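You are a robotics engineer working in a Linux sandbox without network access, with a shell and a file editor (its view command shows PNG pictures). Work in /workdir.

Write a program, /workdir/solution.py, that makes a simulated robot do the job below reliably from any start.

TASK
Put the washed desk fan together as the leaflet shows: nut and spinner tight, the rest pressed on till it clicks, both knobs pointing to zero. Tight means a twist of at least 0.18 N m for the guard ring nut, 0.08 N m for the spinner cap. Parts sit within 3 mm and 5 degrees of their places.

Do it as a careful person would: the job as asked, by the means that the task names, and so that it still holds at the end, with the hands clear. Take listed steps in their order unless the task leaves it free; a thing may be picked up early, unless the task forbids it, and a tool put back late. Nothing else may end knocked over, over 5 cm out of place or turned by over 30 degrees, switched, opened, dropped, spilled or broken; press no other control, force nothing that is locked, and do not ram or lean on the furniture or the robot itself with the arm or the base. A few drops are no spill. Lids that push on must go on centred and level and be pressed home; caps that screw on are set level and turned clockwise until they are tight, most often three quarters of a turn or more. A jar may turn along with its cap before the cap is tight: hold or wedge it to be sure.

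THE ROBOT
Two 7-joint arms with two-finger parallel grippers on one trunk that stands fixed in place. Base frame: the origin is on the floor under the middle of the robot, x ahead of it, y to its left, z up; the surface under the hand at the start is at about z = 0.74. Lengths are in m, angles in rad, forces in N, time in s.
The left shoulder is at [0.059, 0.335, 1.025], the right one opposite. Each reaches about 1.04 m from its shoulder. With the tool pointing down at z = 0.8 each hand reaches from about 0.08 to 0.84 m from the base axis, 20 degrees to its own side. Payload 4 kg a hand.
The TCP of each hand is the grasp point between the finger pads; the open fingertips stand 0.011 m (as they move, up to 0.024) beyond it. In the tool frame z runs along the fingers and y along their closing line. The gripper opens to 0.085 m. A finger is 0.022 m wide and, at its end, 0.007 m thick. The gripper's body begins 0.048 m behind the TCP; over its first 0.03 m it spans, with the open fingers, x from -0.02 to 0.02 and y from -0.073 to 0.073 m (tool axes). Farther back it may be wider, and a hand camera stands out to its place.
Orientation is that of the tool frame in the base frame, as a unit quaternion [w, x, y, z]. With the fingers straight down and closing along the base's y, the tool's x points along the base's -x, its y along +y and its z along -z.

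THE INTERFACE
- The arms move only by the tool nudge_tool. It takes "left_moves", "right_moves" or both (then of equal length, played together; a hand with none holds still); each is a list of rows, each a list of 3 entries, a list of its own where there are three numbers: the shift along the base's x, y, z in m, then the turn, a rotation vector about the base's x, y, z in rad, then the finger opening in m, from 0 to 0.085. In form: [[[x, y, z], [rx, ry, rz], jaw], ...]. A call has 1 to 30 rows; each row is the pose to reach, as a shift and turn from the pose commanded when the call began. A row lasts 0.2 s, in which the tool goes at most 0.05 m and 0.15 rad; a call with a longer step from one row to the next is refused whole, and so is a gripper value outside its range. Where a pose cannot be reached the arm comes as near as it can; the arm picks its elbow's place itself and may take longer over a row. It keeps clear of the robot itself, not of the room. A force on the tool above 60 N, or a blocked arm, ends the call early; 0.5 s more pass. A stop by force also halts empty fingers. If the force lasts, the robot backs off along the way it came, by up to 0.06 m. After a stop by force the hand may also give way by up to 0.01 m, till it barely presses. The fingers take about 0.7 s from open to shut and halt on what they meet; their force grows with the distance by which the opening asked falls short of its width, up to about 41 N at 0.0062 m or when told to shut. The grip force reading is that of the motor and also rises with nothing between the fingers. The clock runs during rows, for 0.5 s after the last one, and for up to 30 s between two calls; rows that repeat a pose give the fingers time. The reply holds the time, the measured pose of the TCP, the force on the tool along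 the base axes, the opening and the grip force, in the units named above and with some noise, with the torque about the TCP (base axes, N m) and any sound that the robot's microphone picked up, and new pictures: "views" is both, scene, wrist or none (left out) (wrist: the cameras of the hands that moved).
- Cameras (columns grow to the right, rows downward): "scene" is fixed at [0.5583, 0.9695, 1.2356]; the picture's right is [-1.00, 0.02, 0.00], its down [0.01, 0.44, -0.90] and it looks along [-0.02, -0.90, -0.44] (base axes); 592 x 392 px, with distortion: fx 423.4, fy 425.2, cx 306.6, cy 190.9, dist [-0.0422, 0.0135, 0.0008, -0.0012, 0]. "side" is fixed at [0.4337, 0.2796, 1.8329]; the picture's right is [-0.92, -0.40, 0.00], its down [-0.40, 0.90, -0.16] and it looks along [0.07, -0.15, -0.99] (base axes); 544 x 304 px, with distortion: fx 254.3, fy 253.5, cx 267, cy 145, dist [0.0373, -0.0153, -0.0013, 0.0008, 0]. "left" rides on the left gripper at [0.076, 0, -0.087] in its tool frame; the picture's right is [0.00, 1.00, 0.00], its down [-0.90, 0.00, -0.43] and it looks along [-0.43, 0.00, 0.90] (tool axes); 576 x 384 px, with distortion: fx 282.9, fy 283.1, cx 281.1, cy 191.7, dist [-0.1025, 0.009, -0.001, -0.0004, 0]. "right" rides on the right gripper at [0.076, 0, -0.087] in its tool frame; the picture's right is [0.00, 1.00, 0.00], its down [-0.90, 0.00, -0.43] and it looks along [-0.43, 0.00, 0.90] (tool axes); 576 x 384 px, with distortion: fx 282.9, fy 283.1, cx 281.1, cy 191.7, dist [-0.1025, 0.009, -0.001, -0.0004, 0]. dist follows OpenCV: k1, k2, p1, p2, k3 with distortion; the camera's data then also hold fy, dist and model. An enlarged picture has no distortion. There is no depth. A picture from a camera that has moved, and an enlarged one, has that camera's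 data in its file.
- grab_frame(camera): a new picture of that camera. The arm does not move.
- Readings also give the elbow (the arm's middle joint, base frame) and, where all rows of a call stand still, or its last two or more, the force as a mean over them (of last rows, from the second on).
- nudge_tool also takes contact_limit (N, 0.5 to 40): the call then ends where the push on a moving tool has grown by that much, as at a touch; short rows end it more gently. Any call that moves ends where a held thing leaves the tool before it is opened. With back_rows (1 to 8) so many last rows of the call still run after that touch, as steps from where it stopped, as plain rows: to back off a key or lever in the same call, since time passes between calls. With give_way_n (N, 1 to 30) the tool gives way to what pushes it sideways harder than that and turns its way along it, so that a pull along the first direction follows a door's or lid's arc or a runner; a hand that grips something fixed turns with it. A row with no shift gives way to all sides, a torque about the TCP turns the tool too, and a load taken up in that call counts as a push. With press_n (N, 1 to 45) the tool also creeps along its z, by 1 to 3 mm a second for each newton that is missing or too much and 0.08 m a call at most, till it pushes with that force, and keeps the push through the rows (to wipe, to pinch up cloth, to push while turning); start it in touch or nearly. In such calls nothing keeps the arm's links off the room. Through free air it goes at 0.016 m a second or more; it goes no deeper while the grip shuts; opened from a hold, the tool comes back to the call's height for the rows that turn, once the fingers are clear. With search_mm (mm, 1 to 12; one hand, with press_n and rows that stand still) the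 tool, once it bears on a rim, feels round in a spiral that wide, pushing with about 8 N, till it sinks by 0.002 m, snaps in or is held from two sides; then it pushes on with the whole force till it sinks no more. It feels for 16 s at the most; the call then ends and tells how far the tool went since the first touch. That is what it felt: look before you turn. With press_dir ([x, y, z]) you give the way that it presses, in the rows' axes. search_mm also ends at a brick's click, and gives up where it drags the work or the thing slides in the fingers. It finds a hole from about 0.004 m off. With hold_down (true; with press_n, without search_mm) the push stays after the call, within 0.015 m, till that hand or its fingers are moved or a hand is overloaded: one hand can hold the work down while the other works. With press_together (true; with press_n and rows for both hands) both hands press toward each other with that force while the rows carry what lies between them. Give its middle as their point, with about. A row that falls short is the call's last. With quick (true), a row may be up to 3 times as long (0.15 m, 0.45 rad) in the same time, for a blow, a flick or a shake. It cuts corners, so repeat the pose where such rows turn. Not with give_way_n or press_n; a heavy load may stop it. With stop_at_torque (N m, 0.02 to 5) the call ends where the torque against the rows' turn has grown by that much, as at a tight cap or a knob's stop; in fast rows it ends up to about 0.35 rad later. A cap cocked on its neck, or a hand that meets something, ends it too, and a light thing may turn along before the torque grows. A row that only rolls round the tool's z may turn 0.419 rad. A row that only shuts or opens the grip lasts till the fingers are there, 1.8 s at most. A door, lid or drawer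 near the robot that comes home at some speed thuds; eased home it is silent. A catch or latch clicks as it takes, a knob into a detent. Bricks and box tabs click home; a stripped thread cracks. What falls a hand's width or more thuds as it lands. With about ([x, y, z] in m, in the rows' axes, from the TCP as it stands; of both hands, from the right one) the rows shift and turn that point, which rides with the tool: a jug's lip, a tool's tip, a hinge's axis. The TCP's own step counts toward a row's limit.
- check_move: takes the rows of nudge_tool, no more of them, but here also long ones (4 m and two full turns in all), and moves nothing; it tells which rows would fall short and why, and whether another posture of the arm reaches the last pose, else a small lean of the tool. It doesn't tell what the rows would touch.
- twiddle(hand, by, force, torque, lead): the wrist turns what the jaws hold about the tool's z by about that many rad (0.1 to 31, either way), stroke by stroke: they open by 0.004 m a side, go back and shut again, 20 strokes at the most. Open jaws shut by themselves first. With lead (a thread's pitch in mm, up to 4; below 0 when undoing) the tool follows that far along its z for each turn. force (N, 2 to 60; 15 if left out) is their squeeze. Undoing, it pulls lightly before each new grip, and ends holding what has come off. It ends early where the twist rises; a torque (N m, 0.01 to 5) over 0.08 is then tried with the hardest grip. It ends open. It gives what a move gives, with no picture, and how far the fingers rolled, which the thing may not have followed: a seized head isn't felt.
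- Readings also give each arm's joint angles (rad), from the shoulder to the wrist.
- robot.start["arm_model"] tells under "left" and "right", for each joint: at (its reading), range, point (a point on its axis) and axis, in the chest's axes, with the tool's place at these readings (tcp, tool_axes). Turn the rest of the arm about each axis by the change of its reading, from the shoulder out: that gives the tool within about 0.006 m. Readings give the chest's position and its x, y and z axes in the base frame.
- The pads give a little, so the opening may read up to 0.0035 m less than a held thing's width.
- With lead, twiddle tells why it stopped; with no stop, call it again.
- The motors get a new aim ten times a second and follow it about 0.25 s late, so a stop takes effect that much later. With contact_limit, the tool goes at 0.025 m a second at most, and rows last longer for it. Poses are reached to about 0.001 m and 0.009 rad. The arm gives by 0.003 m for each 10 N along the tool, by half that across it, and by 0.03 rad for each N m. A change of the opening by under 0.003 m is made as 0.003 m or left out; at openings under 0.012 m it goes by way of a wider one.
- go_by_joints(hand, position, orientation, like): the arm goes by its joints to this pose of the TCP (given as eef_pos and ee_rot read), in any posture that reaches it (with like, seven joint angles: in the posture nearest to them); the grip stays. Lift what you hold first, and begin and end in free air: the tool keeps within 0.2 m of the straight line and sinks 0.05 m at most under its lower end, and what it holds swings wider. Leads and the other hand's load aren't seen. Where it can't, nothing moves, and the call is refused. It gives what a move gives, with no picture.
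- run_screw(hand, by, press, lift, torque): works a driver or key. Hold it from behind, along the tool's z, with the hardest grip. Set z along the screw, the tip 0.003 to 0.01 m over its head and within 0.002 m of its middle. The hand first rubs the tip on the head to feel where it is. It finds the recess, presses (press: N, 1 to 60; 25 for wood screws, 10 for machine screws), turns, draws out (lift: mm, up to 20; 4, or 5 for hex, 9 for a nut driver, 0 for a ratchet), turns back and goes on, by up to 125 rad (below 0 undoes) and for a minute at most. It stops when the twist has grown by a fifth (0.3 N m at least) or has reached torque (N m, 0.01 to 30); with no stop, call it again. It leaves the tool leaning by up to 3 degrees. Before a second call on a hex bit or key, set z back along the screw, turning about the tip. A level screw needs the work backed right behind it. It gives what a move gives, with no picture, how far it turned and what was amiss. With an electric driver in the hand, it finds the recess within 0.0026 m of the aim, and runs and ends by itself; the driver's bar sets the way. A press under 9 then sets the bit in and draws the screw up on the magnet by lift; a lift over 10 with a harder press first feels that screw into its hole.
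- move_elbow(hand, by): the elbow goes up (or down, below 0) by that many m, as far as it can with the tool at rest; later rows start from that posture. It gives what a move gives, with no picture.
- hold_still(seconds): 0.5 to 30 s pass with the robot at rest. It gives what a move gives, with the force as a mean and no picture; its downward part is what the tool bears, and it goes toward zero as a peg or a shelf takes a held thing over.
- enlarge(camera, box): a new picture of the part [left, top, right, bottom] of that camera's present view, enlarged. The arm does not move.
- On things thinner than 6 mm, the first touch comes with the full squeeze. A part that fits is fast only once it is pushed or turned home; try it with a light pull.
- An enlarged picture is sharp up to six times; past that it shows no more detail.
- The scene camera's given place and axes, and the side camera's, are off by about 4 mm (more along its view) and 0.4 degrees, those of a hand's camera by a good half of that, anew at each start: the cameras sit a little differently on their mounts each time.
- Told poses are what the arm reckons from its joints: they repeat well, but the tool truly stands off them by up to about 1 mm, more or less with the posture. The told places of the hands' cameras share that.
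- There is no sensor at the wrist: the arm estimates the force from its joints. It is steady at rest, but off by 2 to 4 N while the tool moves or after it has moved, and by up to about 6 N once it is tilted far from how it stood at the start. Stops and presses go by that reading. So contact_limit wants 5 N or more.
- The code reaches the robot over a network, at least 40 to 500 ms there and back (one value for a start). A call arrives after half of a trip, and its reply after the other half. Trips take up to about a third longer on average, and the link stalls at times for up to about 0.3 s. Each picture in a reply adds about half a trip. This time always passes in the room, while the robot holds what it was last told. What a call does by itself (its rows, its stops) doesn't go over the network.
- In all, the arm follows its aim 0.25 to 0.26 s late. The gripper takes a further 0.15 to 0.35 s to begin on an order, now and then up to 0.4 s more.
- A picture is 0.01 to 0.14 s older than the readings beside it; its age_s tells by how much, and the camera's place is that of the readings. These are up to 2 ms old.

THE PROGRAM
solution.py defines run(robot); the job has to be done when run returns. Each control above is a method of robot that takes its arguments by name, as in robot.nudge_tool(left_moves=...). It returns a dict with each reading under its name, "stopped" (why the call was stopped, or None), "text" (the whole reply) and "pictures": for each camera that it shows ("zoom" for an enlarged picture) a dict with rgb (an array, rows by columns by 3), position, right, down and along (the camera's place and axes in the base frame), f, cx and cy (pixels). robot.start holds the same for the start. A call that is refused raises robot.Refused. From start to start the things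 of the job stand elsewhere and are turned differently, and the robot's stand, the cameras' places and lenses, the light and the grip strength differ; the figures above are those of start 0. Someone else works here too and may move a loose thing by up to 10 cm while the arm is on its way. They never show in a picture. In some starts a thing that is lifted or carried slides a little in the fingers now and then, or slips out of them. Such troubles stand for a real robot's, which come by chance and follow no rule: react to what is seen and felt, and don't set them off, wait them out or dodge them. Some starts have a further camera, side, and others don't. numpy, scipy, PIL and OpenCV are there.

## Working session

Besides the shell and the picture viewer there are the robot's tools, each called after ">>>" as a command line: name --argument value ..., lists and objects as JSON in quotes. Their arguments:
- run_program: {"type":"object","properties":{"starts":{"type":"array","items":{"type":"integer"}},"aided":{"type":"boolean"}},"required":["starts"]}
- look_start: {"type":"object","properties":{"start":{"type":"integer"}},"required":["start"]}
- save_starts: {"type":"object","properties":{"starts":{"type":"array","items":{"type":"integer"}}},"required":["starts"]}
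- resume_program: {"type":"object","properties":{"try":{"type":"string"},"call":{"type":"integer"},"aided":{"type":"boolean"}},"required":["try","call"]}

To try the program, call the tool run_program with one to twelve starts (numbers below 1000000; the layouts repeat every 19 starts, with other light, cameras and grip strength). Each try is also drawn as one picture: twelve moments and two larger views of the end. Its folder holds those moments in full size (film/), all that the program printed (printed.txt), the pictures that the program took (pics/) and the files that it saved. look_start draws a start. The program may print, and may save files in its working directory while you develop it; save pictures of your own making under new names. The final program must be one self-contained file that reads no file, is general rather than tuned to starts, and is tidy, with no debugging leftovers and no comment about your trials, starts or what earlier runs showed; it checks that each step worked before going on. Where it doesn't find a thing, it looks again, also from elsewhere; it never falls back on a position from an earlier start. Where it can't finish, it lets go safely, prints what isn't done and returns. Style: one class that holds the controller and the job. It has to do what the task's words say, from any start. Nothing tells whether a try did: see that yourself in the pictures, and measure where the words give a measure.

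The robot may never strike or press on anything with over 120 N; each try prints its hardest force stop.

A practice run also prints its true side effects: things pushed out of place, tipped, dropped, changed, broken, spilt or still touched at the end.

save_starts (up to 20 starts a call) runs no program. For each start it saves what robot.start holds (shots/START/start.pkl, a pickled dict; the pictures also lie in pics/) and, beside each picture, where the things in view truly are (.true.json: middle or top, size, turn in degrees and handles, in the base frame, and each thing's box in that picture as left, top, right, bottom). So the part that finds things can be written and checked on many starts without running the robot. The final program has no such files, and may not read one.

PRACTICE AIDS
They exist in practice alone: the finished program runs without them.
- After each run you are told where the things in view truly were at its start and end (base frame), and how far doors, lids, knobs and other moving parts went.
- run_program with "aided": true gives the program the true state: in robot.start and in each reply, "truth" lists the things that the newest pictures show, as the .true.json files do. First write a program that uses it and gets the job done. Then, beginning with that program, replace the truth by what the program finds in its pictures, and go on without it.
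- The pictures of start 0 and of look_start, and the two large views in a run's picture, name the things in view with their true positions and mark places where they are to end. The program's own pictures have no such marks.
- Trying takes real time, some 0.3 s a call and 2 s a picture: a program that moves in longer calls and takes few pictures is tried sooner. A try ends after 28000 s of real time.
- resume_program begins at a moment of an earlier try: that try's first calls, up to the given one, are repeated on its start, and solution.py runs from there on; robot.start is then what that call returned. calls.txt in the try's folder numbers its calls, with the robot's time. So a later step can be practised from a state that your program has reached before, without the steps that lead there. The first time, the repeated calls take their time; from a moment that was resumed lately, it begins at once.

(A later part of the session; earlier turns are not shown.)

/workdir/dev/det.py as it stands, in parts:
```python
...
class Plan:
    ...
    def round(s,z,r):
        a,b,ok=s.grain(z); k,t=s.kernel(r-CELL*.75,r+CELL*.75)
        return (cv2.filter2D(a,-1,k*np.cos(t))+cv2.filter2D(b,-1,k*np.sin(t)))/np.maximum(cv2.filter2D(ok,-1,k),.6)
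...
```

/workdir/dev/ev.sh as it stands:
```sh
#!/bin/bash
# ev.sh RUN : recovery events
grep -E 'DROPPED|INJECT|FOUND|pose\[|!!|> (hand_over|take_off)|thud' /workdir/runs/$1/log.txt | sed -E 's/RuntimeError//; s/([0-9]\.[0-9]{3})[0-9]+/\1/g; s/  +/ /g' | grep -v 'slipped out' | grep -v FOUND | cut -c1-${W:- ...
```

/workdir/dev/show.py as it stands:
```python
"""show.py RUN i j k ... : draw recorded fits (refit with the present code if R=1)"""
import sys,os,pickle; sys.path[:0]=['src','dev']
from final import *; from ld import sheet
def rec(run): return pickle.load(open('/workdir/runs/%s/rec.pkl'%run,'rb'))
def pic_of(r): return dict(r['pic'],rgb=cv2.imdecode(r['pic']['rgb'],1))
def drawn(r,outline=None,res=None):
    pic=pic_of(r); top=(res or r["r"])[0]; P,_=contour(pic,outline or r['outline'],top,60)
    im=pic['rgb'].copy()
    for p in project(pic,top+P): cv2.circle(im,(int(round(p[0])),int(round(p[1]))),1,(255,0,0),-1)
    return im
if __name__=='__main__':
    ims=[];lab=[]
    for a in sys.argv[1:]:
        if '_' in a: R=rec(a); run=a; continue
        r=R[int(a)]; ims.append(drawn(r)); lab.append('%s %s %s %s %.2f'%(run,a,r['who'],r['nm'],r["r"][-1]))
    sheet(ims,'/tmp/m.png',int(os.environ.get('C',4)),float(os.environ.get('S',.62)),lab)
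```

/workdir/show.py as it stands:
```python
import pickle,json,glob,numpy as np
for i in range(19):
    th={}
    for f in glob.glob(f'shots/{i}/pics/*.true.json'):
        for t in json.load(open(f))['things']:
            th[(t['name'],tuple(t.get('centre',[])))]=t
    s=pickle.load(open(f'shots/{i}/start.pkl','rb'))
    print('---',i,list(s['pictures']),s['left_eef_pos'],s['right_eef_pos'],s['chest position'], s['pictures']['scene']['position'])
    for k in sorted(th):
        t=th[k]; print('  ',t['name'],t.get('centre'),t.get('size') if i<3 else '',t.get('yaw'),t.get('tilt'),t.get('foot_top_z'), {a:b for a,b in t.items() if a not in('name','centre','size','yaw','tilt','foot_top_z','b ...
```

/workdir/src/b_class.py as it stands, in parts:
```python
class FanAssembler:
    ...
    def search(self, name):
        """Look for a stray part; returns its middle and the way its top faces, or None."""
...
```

>>> run_program --starts '[1,7,8,12,13,14,15,16]' --aided true

```text
start 1: the program ran to its end; ended at 2974 s after 1213 calls; force stops 0; side effects: none; picture: runs/023_start1/film.png
truly, at the start (base frame, m): desk fan base middle [0.543, 0.161, 0.835], turned -168.0 degrees; rear fan guard middle [0.585, 0.463, 0.762], turned 180.0 degrees; fan rotor middle [0.443, -0.09, 0.758], turned -156.0 degrees; speed knob middle [0.467, 0.539, 0.752], turned -16.0 degrees; timer knob middle [0.425, 0.357, 0.752], turned -171.0 degrees; guard ring nut middle [0.553, 0.333, 0.751], turned -89.0 degrees; spinner cap middle [0.417, -0.229, 0.752], turned 51.0 degrees; front fan guard middle [0.589, -0.157, 0.771], turned -86.0 degrees; hub cover middle [0.389, 0.515, 0.753], turned 94.0 degrees; fan drying tray middle [0.522, 0.43, 0.745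], turned -90.0 degrees; fan drying tray middle [0.526, -0.131, 0.745], turned -86.0 degrees; desk fan leaflet middle [0.866, 0.241, 0.873], turned -91.0 degrees; green toddler t-shirt middle [0.55, 0.719, 0.762], its own corners (two of the hem, then the upper outer ends) [[0.596, 0.663, 0.756], [0.564, 0.666, 0.741], [0.579, 0.723, 0.741], [0.446, 0.666, 0.741]], the middle of its top edge [0.534, 0.754, 0.744], 23% lying open
truly, at the end (base frame, m): desk fan base middle [0.545, 0.155, 0.835], turned -170.0 degrees; rear fan guard middle [0.551, 0.125, 0.888], turned 113.0 degrees; fan rotor middle [0.55, 0.126, 0.907], turned -92.0 degrees; speed knob middle [0.573, 0.225, 0.779], turned -170.0 degrees; timer knob middle [0.494, 0.211, 0.779], turned -170.0 degrees; guard ring nut middle [0.55, 0.126, 0.886], turned 168.0 degrees; spinner cap middle [0.55, 0.126, 0.931], turned 93.0 degrees; front fan guard middle [0.551, 0.125, 0.928], turned 172.0 degrees; hub cover middle [0.551, 0.125, 0.957], turned 41.0 degrees; fan drying tray middle [0.522, 0.43, 0.745], turned -90.0 degrees; green toddler t-shirt middle [0.55, 0.719, 0.762], its own corners (two of the hem, then the upper outer ends) [[0.596, 0.663, 0.756], [0.564, 0.666, 0.741], [0.579, 0.723, 0.741], [0.446, 0.666, 0.741]], the middle of its top edge [0.534, 0.754, 0.744], 23% lying open
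Trouble: the speed knob slipped out of the fingers.
Trouble: the rear guard slipped out of the fingers.
Trouble: the rotor slipped out of the fingers.
Trouble: the rotor does not show on its place.
Trouble: the spinner slipped out of the fingers.
Trouble: the front guard slipped out of the fingers.
Trouble: the hub cover slipped out of the fingers.
The fan is assembled.

start 7: the program ran to its end; ended at 3921 s after 1576 calls; force stops 0; side effects: none; picture: runs/023_start7/film.png
truly, at the start (base frame, m): desk fan base middle [0.646, -0.004, 0.835], turned 39.0 degrees; rear fan guard middle [0.637, 0.351, 0.762], turned 177.0 degrees; fan rotor middle [0.493, -0.255, 0.758], turned -156.0 degrees; speed knob middle [0.481, 0.396, 0.752], turned -151.0 degrees; timer knob middle [0.599, 0.213, 0.752], turned 152.0 degrees; guard ring nut middle [0.531, 0.219, 0.751], turned -89.0 degrees; spinner cap middle [0.471, -0.374, 0.752], turned -86.0 degrees; front fan guard middle [0.639, -0.324, 0.771], turned -86.0 degrees; hub cover middle [0.438, 0.291, 0.753], turned 94.0 degrees; fan drying tray middle [0.575, 0.294, 0.745], turned -89.0 degrees; fan drying tray middle [0.576, -0.297, 0.745], turned -86.0 degrees
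truly, at the end (base frame, m): desk fan base middle [0.587, 0.019, 0.835], turned 40.0 degrees; rear fan guard middle [0.568, 0.042, 0.888], turned 149.0 degrees; fan rotor middle [0.583, 0.281, 0.762], turned -27.0 degrees; speed knob middle [0.598, -0.056, 0.779], turned 40.0 degrees; timer knob middle [0.659, -0.004, 0.779], turned 41.0 degrees; guard ring nut middle [0.568, 0.042, 0.886], turned -99.0 degrees; spinner cap middle [0.471, -0.374, 0.752], turned -86.0 degrees; front fan guard middle [0.639, -0.324, 0.771], turned -86.0 degrees; hub cover middle [0.514, 0.289, 0.753], turned 103.0 degrees; green toddler t-shirt middle [0.599, 0.57, 0.762], its own corners (two of the hem, then the upper outer ends) [[0.645, 0.514, 0.756], [0.613, 0.517, 0.741], [0.628, 0.573, 0.741], [0.496, 0.516, 0.741]], the middle of its top edge [0.584, 0.604, 0.744], 23% lying open; fan drying tray middle [0.576, -0.297, 0.745], turned -86.0 degrees; fan drying tray middle [0.575, 0.294, 0.745], turned -89.0 degrees
truly, parts that move: red gift box right front ear turns from 90 (shut) to 0 (open) degrees: -0 at the start, -0 to -0 on the way, -0 at the end
Trouble: the speed knob slipped out of the fingers.
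Trouble: the rear guard slipped out of the fingers.
Trouble: the ring nut slipped out of the fingers.
Trouble: the rotor slipped out of the fingers.
Trouble: a part keeps lying wrong.
Trouble: a part keeps lying wrong.
Trouble: a part keeps lying wrong.
Trouble: a part keeps lying wrong.
Trouble: a part keeps lying wrong.
Trouble: a part keeps lying wrong.
Giving up: too much went wrong.
Not done: rotor, spinner, front guard, hub cover.

start 8: the program ran to its end; ended at 1538 s after 843 calls; force stops 0; side effects: dfan cover on the floor; picture: runs/023_start8/film.png
truly, at the start (base frame, m): desk fan base middle [0.541, 0.031, 0.835], turned -94.0 degrees; rear fan guard middle [0.558, 0.387, 0.762], turned 91.0 degrees; fan rotor middle [0.455, -0.18, 0.758], turned -163.0 degrees; speed knob middle [0.41, 0.406, 0.752], turned 47.0 degrees; timer knob middle [0.509, 0.278, 0.752], turned -85.0 degrees; guard ring nut middle [0.593, 0.243, 0.751], turned 11.0 degrees; spinner cap middle [0.418, -0.296, 0.752], turned -93.0 degrees; front fan guard middle [0.591, -0.267, 0.771], turned -93.0 degrees; hub cover middle [0.414, 0.231, 0.753], turned 87.0 degrees; fan drying tray middle [0.532, -0.232, 0.745], turned -93.0 degrees; fan drying tray middle [0.522, 0.33, 0.745], turned -90.0 degrees
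truly, at the end (base frame, m): 
Trouble: the rotor slipped out of the fingers.
Trouble: the spinner slipped out of the fingers.
Trouble: the front guard slipped out of the fingers.
Trouble: the hub cover slipped out of the fingers.
Trouble: the hub cover is nowhere to be seen.
Trouble: the hub cover is nowhere to be seen.
Trouble: the hub cover is nowhere to be seen.
Trouble: the hub cover is nowhere to be seen.
Trouble: the hub cover is nowhere to be seen.
Trouble: the hub cover is nowhere to be seen.
Giving up: too much went wrong.
Not done: hub cover.

start 12: the program ran to its end; ended at 2888 s after 1221 calls; force stops 0; side effects: none; picture: runs/023_start12/film.png
truly, at the start (base frame, m): desk fan base middle [0.581, 0.07, 0.835], turned -108.0 degrees; rear fan guard middle [0.585, 0.363, 0.762], turned -180.0 degrees; fan rotor middle [0.445, -0.151, 0.758], turned -170.0 degrees; speed knob middle [0.418, 0.224, 0.752], turned -104.0 degrees; timer knob middle [0.471, 0.254, 0.752], turned 147.0 degrees; guard ring nut middle [0.638, 0.229, 0.751], turned -87.0 degrees; spinner cap middle [0.395, -0.262, 0.752], turned -100.0 degrees; front fan guard middle [0.57, -0.253, 0.771], turned -100.0 degrees; hub cover middle [0.385, 0.313, 0.753], turned 144.0 degrees; fan drying tray middle [0.522, 0.33, 0.745], turned -90.0 degrees; fan drying tray middle [0.515, -0.212, 0.745], turned -100.0 degrees
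truly, at the end (base frame, m): desk fan base middle [0.581, 0.07, 0.835], turned -108.0 degrees; rear fan guard middle [0.585, 0.363, 0.762], turned -180.0 degrees; fan rotor middle [0.445, -0.151, 0.758], turned -170.0 degrees; speed knob middle [0.532, 0.128, 0.779], turned -108.0 degrees; timer knob middle [0.624, 0.07, 0.778], turned -92.0 degrees; guard ring nut middle [0.638, 0.229, 0.751], turned -87.0 degrees; spinner cap middle [0.395, -0.262, 0.752], turned -100.0 degrees; front fan guard middle [0.57, -0.253, 0.771], turned -100.0 degrees; hub cover middle [0.385, 0.313, 0.753], turned 144.0 degrees; fan drying tray middle [0.522, 0.33, 0.745], turned -90.0 degrees; green toddler t-shirt middle [0.549, 0.62, 0.762], its own corners (two of the hem, then the upper outer ends) [[0.595, 0.564, 0.756], [0.563, 0.567, 0.741], [0.578, 0.623, 0.741], [0.446, 0.566, 0.741]], the middle of its top edge [0.534, 0.654, 0.744], 23% lying open; fan drying tray middle [0.515, -0.212, 0.745], turned -100.0 degrees
Trouble: the speed knob slipped out of the fingers.
Trouble: the fingers did not close on the speed knob.
Trouble: the timer knob slipped out of the fingers.
Trouble: the fingers did not close on the timer knob.
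Trouble: the timer knob is nowhere to be seen.
Trouble: the timer knob is nowhere to be seen.
Trouble: the timer knob is nowhere to be seen.
Trouble: the timer knob is nowhere to be seen.
Trouble: the timer knob is nowhere to be seen.
Trouble: the fingers did not close on the timer knob.
Giving up: too much went wrong.
Not done: timer knob, rear guard, ring nut, rotor, spinner, front guard, hub cover.

start 13: the program ran to its end; ended at 2720 s after 1146 calls; force stops 0; side effects: none; picture: runs/023_start13/film.png
truly, at the start (base frame, m): desk fan base middle [0.658, -0.016, 0.835], turned -90.0 degrees; rear fan guard middle [0.675, 0.326, 0.762], turned -33.0 degrees; fan rotor middle [0.537, -0.263, 0.758], turned -151.0 degrees; speed knob middle [0.51, 0.371, 0.752], turned -114.0 degrees; timer knob middle [0.577, 0.179, 0.752], turned -111.0 degrees; guard ring nut middle [0.622, 0.118, 0.747], turned 95.0 degrees; spinner cap middle [0.507, -0.405, 0.752], turned 156.0 degrees; front fan guard middle [0.689, -0.319, 0.771], turned -81.0 degrees; hub cover middle [0.507, 0.21, 0.753], turned -90.0 degrees; fan drying tray middle [0.622, 0.28, 0.745], turned -90.0 degrees; fan drying tray middle [0.624, -0.298, 0.745], turned -81.0 degrees
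truly, at the end (base frame, m): desk fan base middle [0.6, -0.025, 0.835], turned -90.0 degrees; rear fan guard middle [0.63, -0.025, 0.888], turned 49.0 degrees; fan rotor middle [0.63, -0.025, 0.907], turned -130.0 degrees; speed knob middle [0.537, 0.015, 0.779], turned -91.0 degrees; timer knob middle [0.536, -0.065, 0.779], turned -90.0 degrees; guard ring nut middle [0.63, -0.025, 0.886], turned -148.0 degrees; spinner cap middle [0.63, -0.025, 0.931], turned -176.0 degrees; front fan guard middle [0.63, -0.025, 0.928], turned -53.0 degrees; hub cover middle [0.587, 0.002, 0.779], turned -154.0 degrees; green toddler t-shirt middle [0.649, 0.57, 0.762], its own corners (two of the hem, then the upper outer ends) [[0.695, 0.514, 0.756], [0.663, 0.517, 0.741], [0.678, 0.573, 0.741], [0.546, 0.516, 0.741]], the middle of its top edge [0.634, 0.604, 0.744], 23% lying open; fan drying tray middle [0.624, -0.298, 0.745], turned -81.0 degrees; fan drying tray middle [0.622, 0.28, 0.745], turned -90.0 degrees
Trouble: the timer knob cannot be brought to its place as it is held.
Trouble: the rear guard slipped out of the fingers.
Trouble: the ring nut slipped out of the fingers.
Trouble: the hub cover slipped out of the fingers.
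Trouble: the hub cover is nowhere to be seen.
Trouble: the hub cover is nowhere to be seen.
Trouble: the hub cover is nowhere to be seen.
Trouble: the hub cover is nowhere to be seen.
Trouble: the hub cover is nowhere to be seen.
Trouble: the hub cover is nowhere to be seen.
Giving up: too much went wrong.
Not done: hub cover.

start 14: the program ran to its end; ended at 1642 s after 878 calls; force stops 0; side effects: dfan cover on the floor; picture: runs/023_start14/film.png
truly, at the start (base frame, m): desk fan base middle [0.657, 0.071, 0.835], turned 87.0 degrees; rear fan guard middle [0.688, 0.421, 0.762], turned 178.0 degrees; fan rotor middle [0.552, -0.126, 0.758], turned -170.0 degrees; speed knob middle [0.512, 0.469, 0.752], turned 128.0 degrees; timer knob middle [0.558, 0.223, 0.748], turned 95.0 degrees; guard ring nut middle [0.552, 0.356, 0.751], turned 95.0 degrees; spinner cap middle [0.533, -0.268, 0.752], turned -178.0 degrees; front fan guard middle [0.677, -0.229, 0.771], turned -100.0 degrees; hub cover middle [0.488, 0.288, 0.753], turned 9.0 degrees; fan drying tray middle [0.622, -0.187, 0.745], turned -100.0 degrees; fan drying tray middle [0.624, 0.39, 0.745], turned -92.0 degrees
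truly, at the end (base frame, m): 
truly, parts that move: red gift box right front ear turns from 90 (shut) to 0 (open) degrees: -0 at the start, -0 to -0 on the way, -0 at the end
Trouble: the speed knob slipped out of the fingers.
Trouble: the timer knob slipped out of the fingers.
Trouble: the rear guard slipped out of the fingers.
Trouble: the rotor slipped out of the fingers.
Trouble: the fingers did not close on the rotor.
Trouble: the hub cover slipped out of the fingers.
Trouble: the hub cover is nowhere to be seen.
Trouble: the hub cover is nowhere to be seen.
Trouble: the hub cover is nowhere to be seen.
Trouble: the hub cover is nowhere to be seen.
Giving up: too much went wrong.
Not done: hub cover.

start 15: the program ran to its end; ended at 1016 s after 453 calls; force stops 0; side effects: none; picture: runs/023_start15/film.png
truly, at the start (base frame, m): desk fan base middle [0.711, 0.096, 0.835], turned 170.0 degrees; rear fan guard middle [0.689, 0.393, 0.762], turned -180.0 degrees; fan rotor middle [0.551, -0.123, 0.758], turned -163.0 degrees; speed knob middle [0.557, 0.46, 0.752], turned -102.0 degrees; timer knob middle [0.654, 0.253, 0.752], turned 154.0 degrees; guard ring nut middle [0.531, 0.362, 0.751], turned 26.0 degrees; spinner cap middle [0.516, -0.24, 0.752], turned -93.0 degrees; front fan guard middle [0.689, -0.209, 0.771], turned -93.0 degrees; hub cover middle [0.512, 0.289, 0.753], turned -90.0 degrees; fan drying tray middle [0.626, 0.36, 0.745], turned -90.0 degrees; fan drying tray middle [0.629, -0.175, 0.745], turned -93.0 degrees
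truly, at the end (base frame, m): desk fan base middle [0.623, 0.086, 0.835], turned 170.0 degrees; rear fan guard middle [0.613, 0.208, 0.786], turned 134.0 degrees; fan rotor middle [0.551, -0.123, 0.758], turned -163.0 degrees; speed knob middle [0.674, 0.142, 0.779], turned 170.0 degrees; timer knob middle [0.596, 0.156, 0.779], turned 169.0 degrees; guard ring nut middle [0.531, 0.362, 0.751], turned 26.0 degrees; spinner cap middle [0.516, -0.24, 0.752], turned -93.0 degrees; front fan guard middle [0.689, -0.209, 0.771], turned -93.0 degrees; hub cover middle [0.512, 0.289, 0.753], turned -90.0 degrees; fan drying tray middle [0.626, 0.36, 0.745], turned -90.0 degrees; green toddler t-shirt middle [0.649, 0.67, 0.762], its own corners (two of the hem, then the upper outer ends) [[0.695, 0.614, 0.756], [0.663, 0.617, 0.741], [0.678, 0.673, 0.741], [0.546, 0.616, 0.741]], the middle of its top edge [0.634, 0.704, 0.744], 23% lying open
Trouble: the rear guard slipped out of the fingers.
Trouble: the fingers met something beside the rear guard.
Trouble: the fingers met something beside the rear guard.
Trouble: the fingers did not close on the rear guard.
Trouble: the fingers did not close on the rear guard.
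Trouble: the fingers did not close on the rear guard.
Trouble: the fingers did not close on the rear guard.
Trouble: the fingers met something beside the rear guard.
Trouble: the fingers did not close on the rear guard.
Trouble: the fingers did not close on the rear guard.
Giving up: too much went wrong.
Not done: rear guard, ring nut, rotor, spinner, front guard, hub cover.

start 16: the program ran to its end; ended at 1572 s after 738 calls; force stops 0; side effects: none; picture: runs/023_start16/film.png
truly, at the start (base frame, m): desk fan base middle [0.542, 0.13, 0.835], turned 91.0 degrees; rear fan guard middle [0.533, 0.472, 0.762], turned -176.0 degrees; fan rotor middle [0.379, -0.11, 0.758], turned -156.0 degrees; speed knob middle [0.338, 0.469, 0.752], turned -164.0 degrees; timer knob middle [0.507, 0.336, 0.752], turned 135.0 degrees; guard ring nut middle [0.487, 0.258, 0.747], turned -109.0 degrees; spinner cap middle [0.516, -0.065, 0.752], turned -35.0 degrees; front fan guard middle [0.525, -0.18, 0.771], turned -86.0 degrees; hub cover middle [0.362, 0.384, 0.753], turned 88.0 degrees; fan drying tray middle [0.472, 0.434, 0.745], turned -86.0 degrees; fan drying tray middle [0.462, -0.153, 0.745], turned -86.0 degrees; green toddler t-shirt middle [0.5, 0.719, 0.762], its own corners (two of the hem, then the upper outer ends) [[0.546, 0.663, 0.756], [0.514, 0.666, 0.741], [0.529, 0.723, 0.741], [0.396, 0.666, 0.741]], the middle of its top edge [0.484, 0.754, 0.744], 23% lying open; desk fan leaflet middle [0.826, 0.238, 0.873], turned -109.0 degrees
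truly, at the end (base frame, m): desk fan base middle [0.542, 0.13, 0.835], turned 91.0 degrees; rear fan guard middle [0.512, 0.129, 0.888], turned -112.0 degrees; fan rotor middle [0.512, 0.13, 0.907], turned -143.0 degrees; speed knob middle [0.607, 0.091, 0.779], turned 90.0 degrees; timer knob middle [0.606, 0.171, 0.779], turned 91.0 degrees; guard ring nut middle [0.512, 0.13, 0.886], turned 142.0 degrees; spinner cap middle [0.512, 0.13, 0.931], turned -68.0 degrees; front fan guard middle [0.512, 0.129, 0.928], turned -58.0 degrees; hub cover middle [0.512, 0.129, 0.957], turned 45.0 degrees; fan drying tray middle [0.472, 0.434, 0.745], turned -86.0 degrees; green toddler t-shirt middle [0.5, 0.719, 0.762], its own corners (two of the hem, then the upper outer ends) [[0.546, 0.663, 0.756], [0.514, 0.666, 0.741], [0.529, 0.723, 0.741], [0.396, 0.666, 0.741]], the middle of its top edge [0.484, 0.754, 0.744], 23% lying open
Trouble: the rear guard slipped out of the fingers.
Trouble: the ring nut slipped out of the fingers.
Trouble: the ring nut does not lie in the fingers as it should.
Trouble: the hub cover slipped out of the fingers.
The fan is assembled.
```

```bash
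cd /workdir && W=125; export W; echo == 7; dev/ev.sh 023_start7 | grep -A5 "DROPPED ('rotor"; echo == 12; dev/ev.sh 023_start12 | head -14; echo == 13;  dev/ev.sh 023_start13 | grep -A9 "DROPPED ('hub"; echo == 15; dev/ev.sh 023_start15 | head -8; echo == 8 14; dev/ev.sh 023_start8 | grep "DROPPED ('hub"; dev/ev.sh 023_start14 | grep -E -A4 "DROPPED \('rot"; dev/ev.sh 023_start14 | grep "DROPPED ('hub";  echo == 1; dev/ev.sh 023_start1 | grep -A6 "DROPPED ('rot"; echo == 16;  dev/ev.sh 023_start16 | grep -A5 "DROPPED ('ring"
```

```text
== 7
 933.4 #449 DROPPED ('rotor', 0.040, False, 0.974) at [0.568 0.002 0.974]
 985.8 #471 pose[72] guess [ 0.578 -0.004 0.9 ] -> [ 0.579 -0.000 0.913 ] tilt 14 share 0.80 TRUE [0.579, -0.001, 0.913] 14
1081.0 #506 pose[74] guess [0.556 0.28 0.752] -> [0.561 0.277 0.773 ] tilt 21 share 0.75 TRUE [0.562, 0.278, 0.772] 20
1164.2 #538 pose[76] guess [0.584 0.288 0.752] -> [0.585 0.287 0.762] tilt 8 share 0.77 TRUE [0.586, 0.288, 0.761] 7
1239.1 #566 pose[78] guess [0.584 0.286 0.752] -> [0.585 0.284 0.765] tilt 11 share 0.77 TRUE [0.586, 0.285, 0.765] 11
1333.0 #601 pose[80] guess [0.586 0.292 0.752] -> [0.587 0.292 0.762 ] tilt 7 share 0.78 TRUE [0.588, 0.293, 0.761] 6
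== 12
 167.0 #98 DROPPED ('speed knob', 0.0, False, 0.812) at [0.532 0.129 0.812 ]
 204.5 #119 pose[23] guess [0.534 0.128 0.78 ] -> [0.532 0.128 0.780] tilt 0 share 0.56 TRUE [0.532, 0.128, 0.78] 0
 278.3 #151 pose[25] guess [0.46 0.32 0.752] -> [0.460 0.320 0.753] tilt 3 share 0.89 TRUE [0.46, 0.321, 0.752] 0
 321.0 #174 !! pick ('the fingers did not close on the speed knob')
 449.1 #254 INJECT pointer -0.095
 462.2 #259 *** heard: thud
 462.2 #259 DROPPED ('timer knob', 0.011, False, 0.809) at [0.518 0.056 0.964]
 505.6 #282 pose[45] guess [0.508 0.052 0.752] -> [0.507 0.052 0.771] tilt 34 share 0.63 TRUE [0.624, 0.07, 0.778] 0
 536.9 #293 pose[46] guess [0.498 0.046 0.805] -> [0.507 0.051 0.789] tilt 115 share 0.38 TRUE [0.624, 0.07, 0.778] 0
 569.5 #306 pose[47] guess [0.506 0.064 0.805] -> [0.507 0.054 0.788] tilt 104 share 0.38 TRUE [0.624, 0.07, 0.778] 0
 645.1 #337 pose[49] guess [0.514 0.038 0.805] -> [0.506 0.048 0.789] tilt 106 share 0.42 TRUE [0.624, 0.07, 0.778] 0
 678.3 #349 pose[50] guess [0.508 0.022 0.805] -> [0.519 0.006 0.790] tilt 79 share 0.42 TRUE [0.624, 0.07, 0.778] 0
 708.8 #359 pose[51] guess [0.51 0.09 0.805] -> [0.490 0.094 0.803] tilt 87 share 0.55 TRUE [0.624, 0.07, 0.778] 0
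 734.7 #368 !! fetch ('the fingers did not close on the timer knob')
== 13
1226.3 #629 DROPPED ('hub cover', 0.006, False, 0.985) at [ 0.622 -0.020 0.988]
1276.2 #651 pose[100] guess [0.578 0.002 0.805] -> [0.574 0.014 0.816] tilt 87 share 0.40 TRUE [0.587, 0.002, 0.779] 180
1342.8 #677 pose[102] guess [0.584 0.016 0.805] -> [0.581 0.000 0.823] tilt 70 share 0.49 TRUE [0.587, 0.002, 0.779] 180
1384.7 #689 pose[103] guess [ 0.592 -0.014 0.752] -> [0.589 0.003 0.742] tilt 40 share 0.41 TRUE [0.587, 0.002, 0.779] 180
1419.8 #699 pose[104] guess [0.596 0.006 0.78 ] -> [0.586 0.000 0.776] tilt 174 share 0.32 TRUE [0.587, 0.002, 0.779] 180
1496.5 #728 pose[106] guess [ 0.58 -0.004 0.752] -> [0.591 0.003 0.760] tilt 164 share 0.34 TRUE [0.587, 0.002, 0.779] 180
1496.5 #728 !! recover ('the hub cover is nowhere to be seen')
1567.9 #757 pose[109] guess [0.59 0.002 0.78 ] -> [0.586 0.001 0.779] tilt 176 share 0.40 TRUE [0.587, 0.002, 0.779] 180
1610.2 #769 pose[110] guess [0.58 0.016 0.805] -> [0.586 0.002 0.781 ] tilt 23 share 0.41 TRUE [0.587, 0.002, 0.779] 180
1646.8 #779 pose[111] guess [ 0.592 -0.014 0.752] -> [0.588 0.004 0.747] tilt 41 share 0.38 TRUE [0.587, 0.002, 0.779] 180
== 15
 365.0 #208 DROPPED ('rear guard', 0.098, True, 0.950) at [0.598 0.153 0.983]
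 412.1 #228 pose[41] guess [0.608 0.198 0.752] -> [0.605 0.189 0.759 ] tilt 152 share 0.76 TRUE [0.608, 0.205, 0.788] 29
 432.6 #233 !! fetch ('the fingers met something beside the rear guard')
 477.1 #252 pose[43] guess [0.608 0.206 0.752] -> [0.606 0.197 0.755] tilt 154 share 0.79 TRUE [0.606, 0.213, 0.785] 26
 505.1 #260 !! fetch ('the fingers met something beside the rear guard')
 539.5 #276 pose[45] guess [0.612 0.212 0.752] -> [0.609 0.204 0.752] tilt 157 share 0.75 TRUE [0.614, 0.217, 0.783] 23
 565.6 #284 !! fetch ('the fingers did not close on the rear guard')
 610.3 #303 pose[47] guess [0.612 0.212 0.752] -> [0.608 0.204 0.753 ] tilt 156 share 0.78 TRUE [0.612, 0.217, 0.783] 23
== 8 14
1058.7 #596 DROPPED ('hub cover', 0.067, False, 0.986) at [0.515 0.068 0.990]
 920.6 #503 DROPPED ('rotor', 0.007, False, 0.973) at [0.584 0.066 0.974]
 968.4 #525 pose[82] guess [0.592 0.07 0.92 ] -> [0.580 0.072 0.923] tilt 7 share 0.44 TRUE [0.571, 0.055, 0.926] 51
 997.1 #535 pose[83] guess [0.57 0.058 0.94 ] -> [0.568 0.052 0.925 ] tilt 143 share 0.61 TRUE [0.571, 0.055, 0.926] 51
1015.5 #542 > hand_over 2.494
1039.5 #552 !! hand_over ('the fingers did not close on the rotor')
1308.5 #715 DROPPED ('hub cover', 0.036, False, 0.988) at [0.550 0.087 0.989]
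== 1
1159.4 #492 DROPPED ('rotor', 0.179, True, 0.971) at [ 0.502 -0.042 0.976]
1237.4 #521 pose[74] guess [ 0.502 -0.03 0.752] -> [ 0.500 -0.029 0.761] tilt 7 share 0.77 TRUE [0.501, -0.03, 0.762] 7
1331.5 #554 pose[76] guess [ 0.44 -0.1 0.752] -> [ 0.439 -0.099 0.757] tilt 1 share 0.77 TRUE [0.44, -0.099, 0.758] 0
1430.9 #595 !! inspect ('the rotor does not show on its place')
1474.5 #612 pose[85] guess [0.548 0.126 0.92 ] -> [0.550 0.126 0.907] tilt 3 share 0.72 TRUE [0.55, 0.126, 0.907] 0
1578.9 #648 pose[87] guess [0.542 0.42 0.752] -> [0.541 0.419 0.758] tilt 2 share 0.76 TRUE [0.541, 0.42, 0.758] 0
1693.0 #706 DROPPED ('spinner', 0.012, False, 0.962) at [0.54 0.115 0.962]
== 16
 744.3 #357 DROPPED ('ring nut', 0.034, False, 0.917) at [0.479 0.147 0.961]
 786.4 #376 pose[56] guess [0.478 0.148 0.88 ] -> [0.479 0.148 0.882] tilt 3 share 0.85 TRUE [0.479, 0.147, 0.881] 4
 889.4 #411 pose[58] guess [0.52 0.38 0.752] -> [0.520 0.380 0.751] tilt 0 share 0.97 TRUE [0.521, 0.38, 0.751] 0
 962.2 #441 !! check_hold ('the ring nut does not lie in the fingers as it should')
1024.8 #465 pose[66] guess [0.52 0.38 0.752] -> [0.519 0.379 0.751] tilt 0 share 0.97 TRUE [0.52, 0.379, 0.751] 0
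1325.8 #633 DROPPED ('hub cover', 0.006, False, 0.989) at [0.504 0.133 0.988]
```

```bash
cd /workdir && grep -B1 'does not show' runs/023_start1/log.txt | head -1; grep -B1 'does not lie in' runs/023_start16/log.txt | head -1; grep -B4 'did not close on the speed' runs/023_start12/log.txt | sed -E 's/ q \[[^]]*\]//' | cut -c1-110 | head -4;  grep -A12 'did not close on the speed' runs/023_start12/log.txt | grep -c . ; grep 'fit\[' runs/023_start12/log.txt | grep -E 'locate|pick' | sed -n '5,9p'; a=$(grep -B1 'does not show' runs/023_start1/log.txt | head -1 | sed 's/.*fit\[\([0-9]*\).*/\1/'); b=$(grep -B1 'does not lie in' runs/023_start16/log.txt | head -1| sed 's/.*fit\[\([0-9]*\).*/\1/'); C=2 S=.9 python3 dev/show.py 023_start1 $a 023_start16 $b
```

```text
1430.9 #595     fit[83] inspect rotor [0.5501 0.1261 0.9204] d [ 2.5 -8.   0.4] share 0.88
 962.2 #441     fit[64] check_hold ring nut [0.515  0.1298 0.916 ] d [ 2.7 -0.7  1.3] share 0.45
 317.1 #171       . left [0.4611 0.3202 0.7779] F [0.8, 1.0, 0.6] Tz 0.08 gap 0.0399 {'contact_limit': 10}  
 318.3 #172       . left [0.4604 0.3207 0.7747] F [1.2, 0.9, 0.1] Tz 0.04 gap 0.0399 {'contact_limit': 10}  
 319.5 #173       . left [0.4601 0.3197 0.7725] F [0.5, 1.0, 0.1] Tz -0.02 gap 0.0399 {'contact_limit': 10}  
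 321.0 #174       . left [0.4601 0.3197 0.7725] F [0.5, 1.0, 0.1] Tz -0.01 gap 0.0   
13
 305.4 #165     fit[28] locate speed knob [0.4601 0.3203 0.7576] d [ 0.1 -1.7 -3.4] share 1.00
 311.3 #168     fit[29] pick speed knob [0.4602 0.3198 0.7582] d [ 0.1 -0.5 -2.8] share 1.00
 340.6 #189     fit[32] locate speed knob [0.4856 0.3794 0.7569] d [-0.4 -0.6 -4.1] share 1.00
 346.2 #192     fit[33] pick speed knob [0.4852 0.379  0.758 ] d [-0.4 -0.4 -3. ] share 0.94
 430.4 #243     fit[40] locate speed knob [0.471  0.2538 0.7558] d [-1.  -0.2 -5.2] share 0.97
```

View /tmp/m.png

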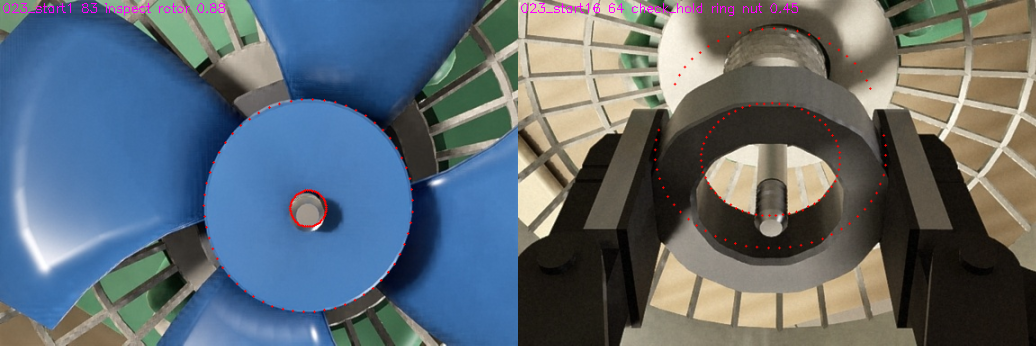

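```bash
cd /workdir && f() { sed -E 's/ q \[[^]]*\]//; s/ +/ /g; s/\{.contact_limit.: ([0-9]+)\}/c\1/' | cut -c1-120; }; grep -B34 'does not show' runs/023_start1/log.txt | head -28 | f; echo; grep -B17 'does not lie in' runs/023_start16/log.txt | f
```

```text
1382.3 #574 . right [ 0.4373 -0.1008 0.7937] F [2.1, -0.2, 2.9] Tz 0.07 gap 0.0504 c10 
1383.8 #575 . right [ 0.4383 -0.1005 0.791 ] F [0.6, -0.8, 2.2] Tz 0.09 gap 0.0504 c10 
1385.4 #576 . right [ 0.4372 -0.101 0.7871] F [0.3, -0.1, 3.0] Tz 0.08 gap 0.0504 c10 
1387.6 #577 . right [ 0.4373 -0.1009 0.7874] F [-0.2, -0.1, 3.1] Tz 0.08 gap 0.0364 
1389.5 #578 . right [ 0.4372 -0.101 0.837 ] F [-1.3, -1.7, 0.8] Tz -0.17 gap 0.0364 
1389.5 #578 > check_hold
1389.5 #579 fit[80] check_hold rotor [ 0.439 -0.1 0.8196] d [-1.1 -0.7 -2. ] share 0.86
1389.5 #579 hold [ 0.001 -0. 0.0157] lean 0.146
1389.5 #579 TRUE hold [ 1.2 -0.3 15.3] tilt 0 yaw -165.0 mine -90.0
1389.5 #579 > sight_place rotor
1392.4 #580 . right [ 0.4371 -0.1008 0.9916] F [0.6, -1.3, 0.9] Tz -0.11 gap 0.0364 
1394.8 #581 . right [0.5646 0.0066 0.9915] F [-1.6, 0.0, 0.2] Tz -0.08 gap 0.0364 
1394.8 #582 fit[81] sight_place ring nut [0.5488 0.1324 0.8911] d [-0.9 0.7 4.1] share 0.85
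1394.8 #582 axis [0.5476 0.1341] yaw -168.0
1394.8 #582 > insert rotor
1397.7 #583 . right [0.545 0.1318 0.989 ] F [-1.0, -3.0, 0.1] Tz -0.04 gap 0.0364 
1399.3 #584 . right [0.546 0.1322 0.9853] F [-2.4, -1.5, 1.6] Tz -0.07 gap 0.0364 c10 
1399.3 #584 > check_hold
1399.3 #585 fit[82] check_hold rotor [0.5477 0.1341 0.9696] d [-0.6 -0.4 -0.3] share 0.85
1399.3 #585 hold [ 0.001 -0. 0.0157] lean 0.146
1399.3 #585 TRUE hold [ 0.4 0.2 15.5] tilt 0 yaw -151.0 mine -75.7
1401.5 #586 . right [0.5444 0.1312 0.9824] F [-1.7, -2.3, 1.1] Tz -0.1 gap 0.0364 c10 
1403.0 #587 . right [0.5457 0.1321 0.9771] F [-1.1, -2.2, 2.9] Tz 0.01 gap 0.0364 c10 
1404.5 #588 . right [0.5451 0.1317 0.9768] F [-0.3, -1.4, 2.5] Tz -0.06 gap 0.0364 c10 
1406.1 #589 . right [0.5447 0.1324 0.9734] F [0.1, -2.3, 0.9] Tz -0.11 gap 0.0353 c7 STOP stopped in row 1 (right hand):
1423.2 #590 . right [0.5517 0.1244 0.9366] F [-7.5, 3.7, 9.6] Tz 0.0 gap 0.0353 {'press_n': 10, 'search_mm': 3, 'press_d
1423.2 #590 proud 1.1 off [ 5.9 -7.3]
1423.2 #590 > release right

 947.7 #432 . left [0.5204 0.3807 0.7691] F [0.2, 1.1, 1.5] Tz -0.09 gap 0.0585 c10 
 949.8 #433 . left [0.5204 0.3808 0.7693] F [0.2, 1.2, 1.5] Tz -0.09 gap 0.0449 
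 951.7 #434 . left [0.5211 0.3811 0.8189] F [-0.1, 0.8, -0.9] Tz -0.15 gap 0.0449 
 951.7 #434 > check_hold
 951.7 #435 fit[62] check_hold ring nut [0.5211 0.3812 0.8086] d [-0. 0.1 1. ] share 0.81
 951.7 #435 hold [0. 0. 0.0113] lean 0.002
 951.7 #435 TRUE hold [-0.1 0.1 10.9] tilt 0 yaw 169.0 mine -90.0
 951.7 #435 > sight_place ring nut
 954.4 #436 . left [0.5209 0.3808 0.974 ] F [0.0, 0.7, 0.5] Tz -0.04 gap 0.0444 
 956.8 #437 . left [0.4559 0.1543 0.973 ] F [0.6, 0.3, -0.9] Tz 0.11 gap 0.0444 
 956.8 #438 fit[63] sight_place boss [0.5125 0.1302 0.8903] d [ 0.6 -0.2 2.3] share 0.83
 956.8 #438 axis [0.5124 0.1303] yaw 90.8
 956.8 #438 > insert ring nut
 959.2 #439 . left [0.5122 0.1299 0.9705] F [0.0, 0.9, 0.8] Tz 0.05 gap 0.0444 
 962.2 #440 . left [0.5122 0.1304 0.926 ] F [0.5, 0.5, 1.5] Tz 0.02 gap 0.0444 c10 
 962.2 #440 > check_hold
 962.2 #441 fit[64] check_hold ring nut [0.515 0.1298 0.916 ] d [ 2.7 -0.7 1.3] share 0.45
 962.2 #441 !! check_hold RuntimeError('the ring nut does not lie in the fingers as it should')
```

```bash
cd /workdir && for f in runs/01[57]*/log.txt runs/02[1-3]*/log.txt; do awk -v f=${f:5:3} '/> insert/{n=$5" "$6; c[n]++} /search_mm/{s[n]++} END{for(k in c) print (f<"020"?"plain":"inj"),k,c[k],s[k]+0}' $f; done | awk '{k=$1" "$2 ($3~/[a-z]/?$3:""); c[k]+=$(NF-1); s[k]+=$NF} END{for(k in c) print k,c[k],s[k]}' | sort; grep -h 'sight_place' runs/01[57]*/log.txt runs/02[1-3]*/log.txt | grep 'fit\[' | python3 -c "
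import sys,re,numpy as np,collections
D=collections.defaultdict(list)
for l in sys.stdin:
    m=re.search(r'sight_place ([a-z ]+) \[.*d \[([^]]*)\] share (.*)',l); D[m[1]].append([*map(float,m[2].split()),float(m[3])])
for k,v in D.items():
    v=np.array(v); r=np.hypot(v[:,0],v[:,1]); print(k,len(v),'r med/90/max',np.percentile(r,[50,90,100]).round(1),'share min',v[:,3].min())
"
```

```text
inj frontguard 14 1
inj hubcover 11 0
inj rearguard 18 0
inj ringnut 17 1
inj rotor 21 9
inj speedknob 23 0
inj spinner 15 0
inj timerknob 20 0
plain frontguard 12 0
plain hubcover 12 1
plain rearguard 14 0
plain ringnut 14 3
plain rotor 13 1
plain speedknob 15 0
plain spinner 12 0
plain timerknob 14 0Traceback (most recent call last):
  File "<string>", line 5, in <module>
    m=re.search(r'sight_place ([a-z ]+) \[.*d \[([^]]*)\] share (.*)',l); D[m[1]].append([*map(float,m[2].split()),float(m[3])])
                                                                            ~^^^
TypeError: 'NoneType' object is not subscriptable
```

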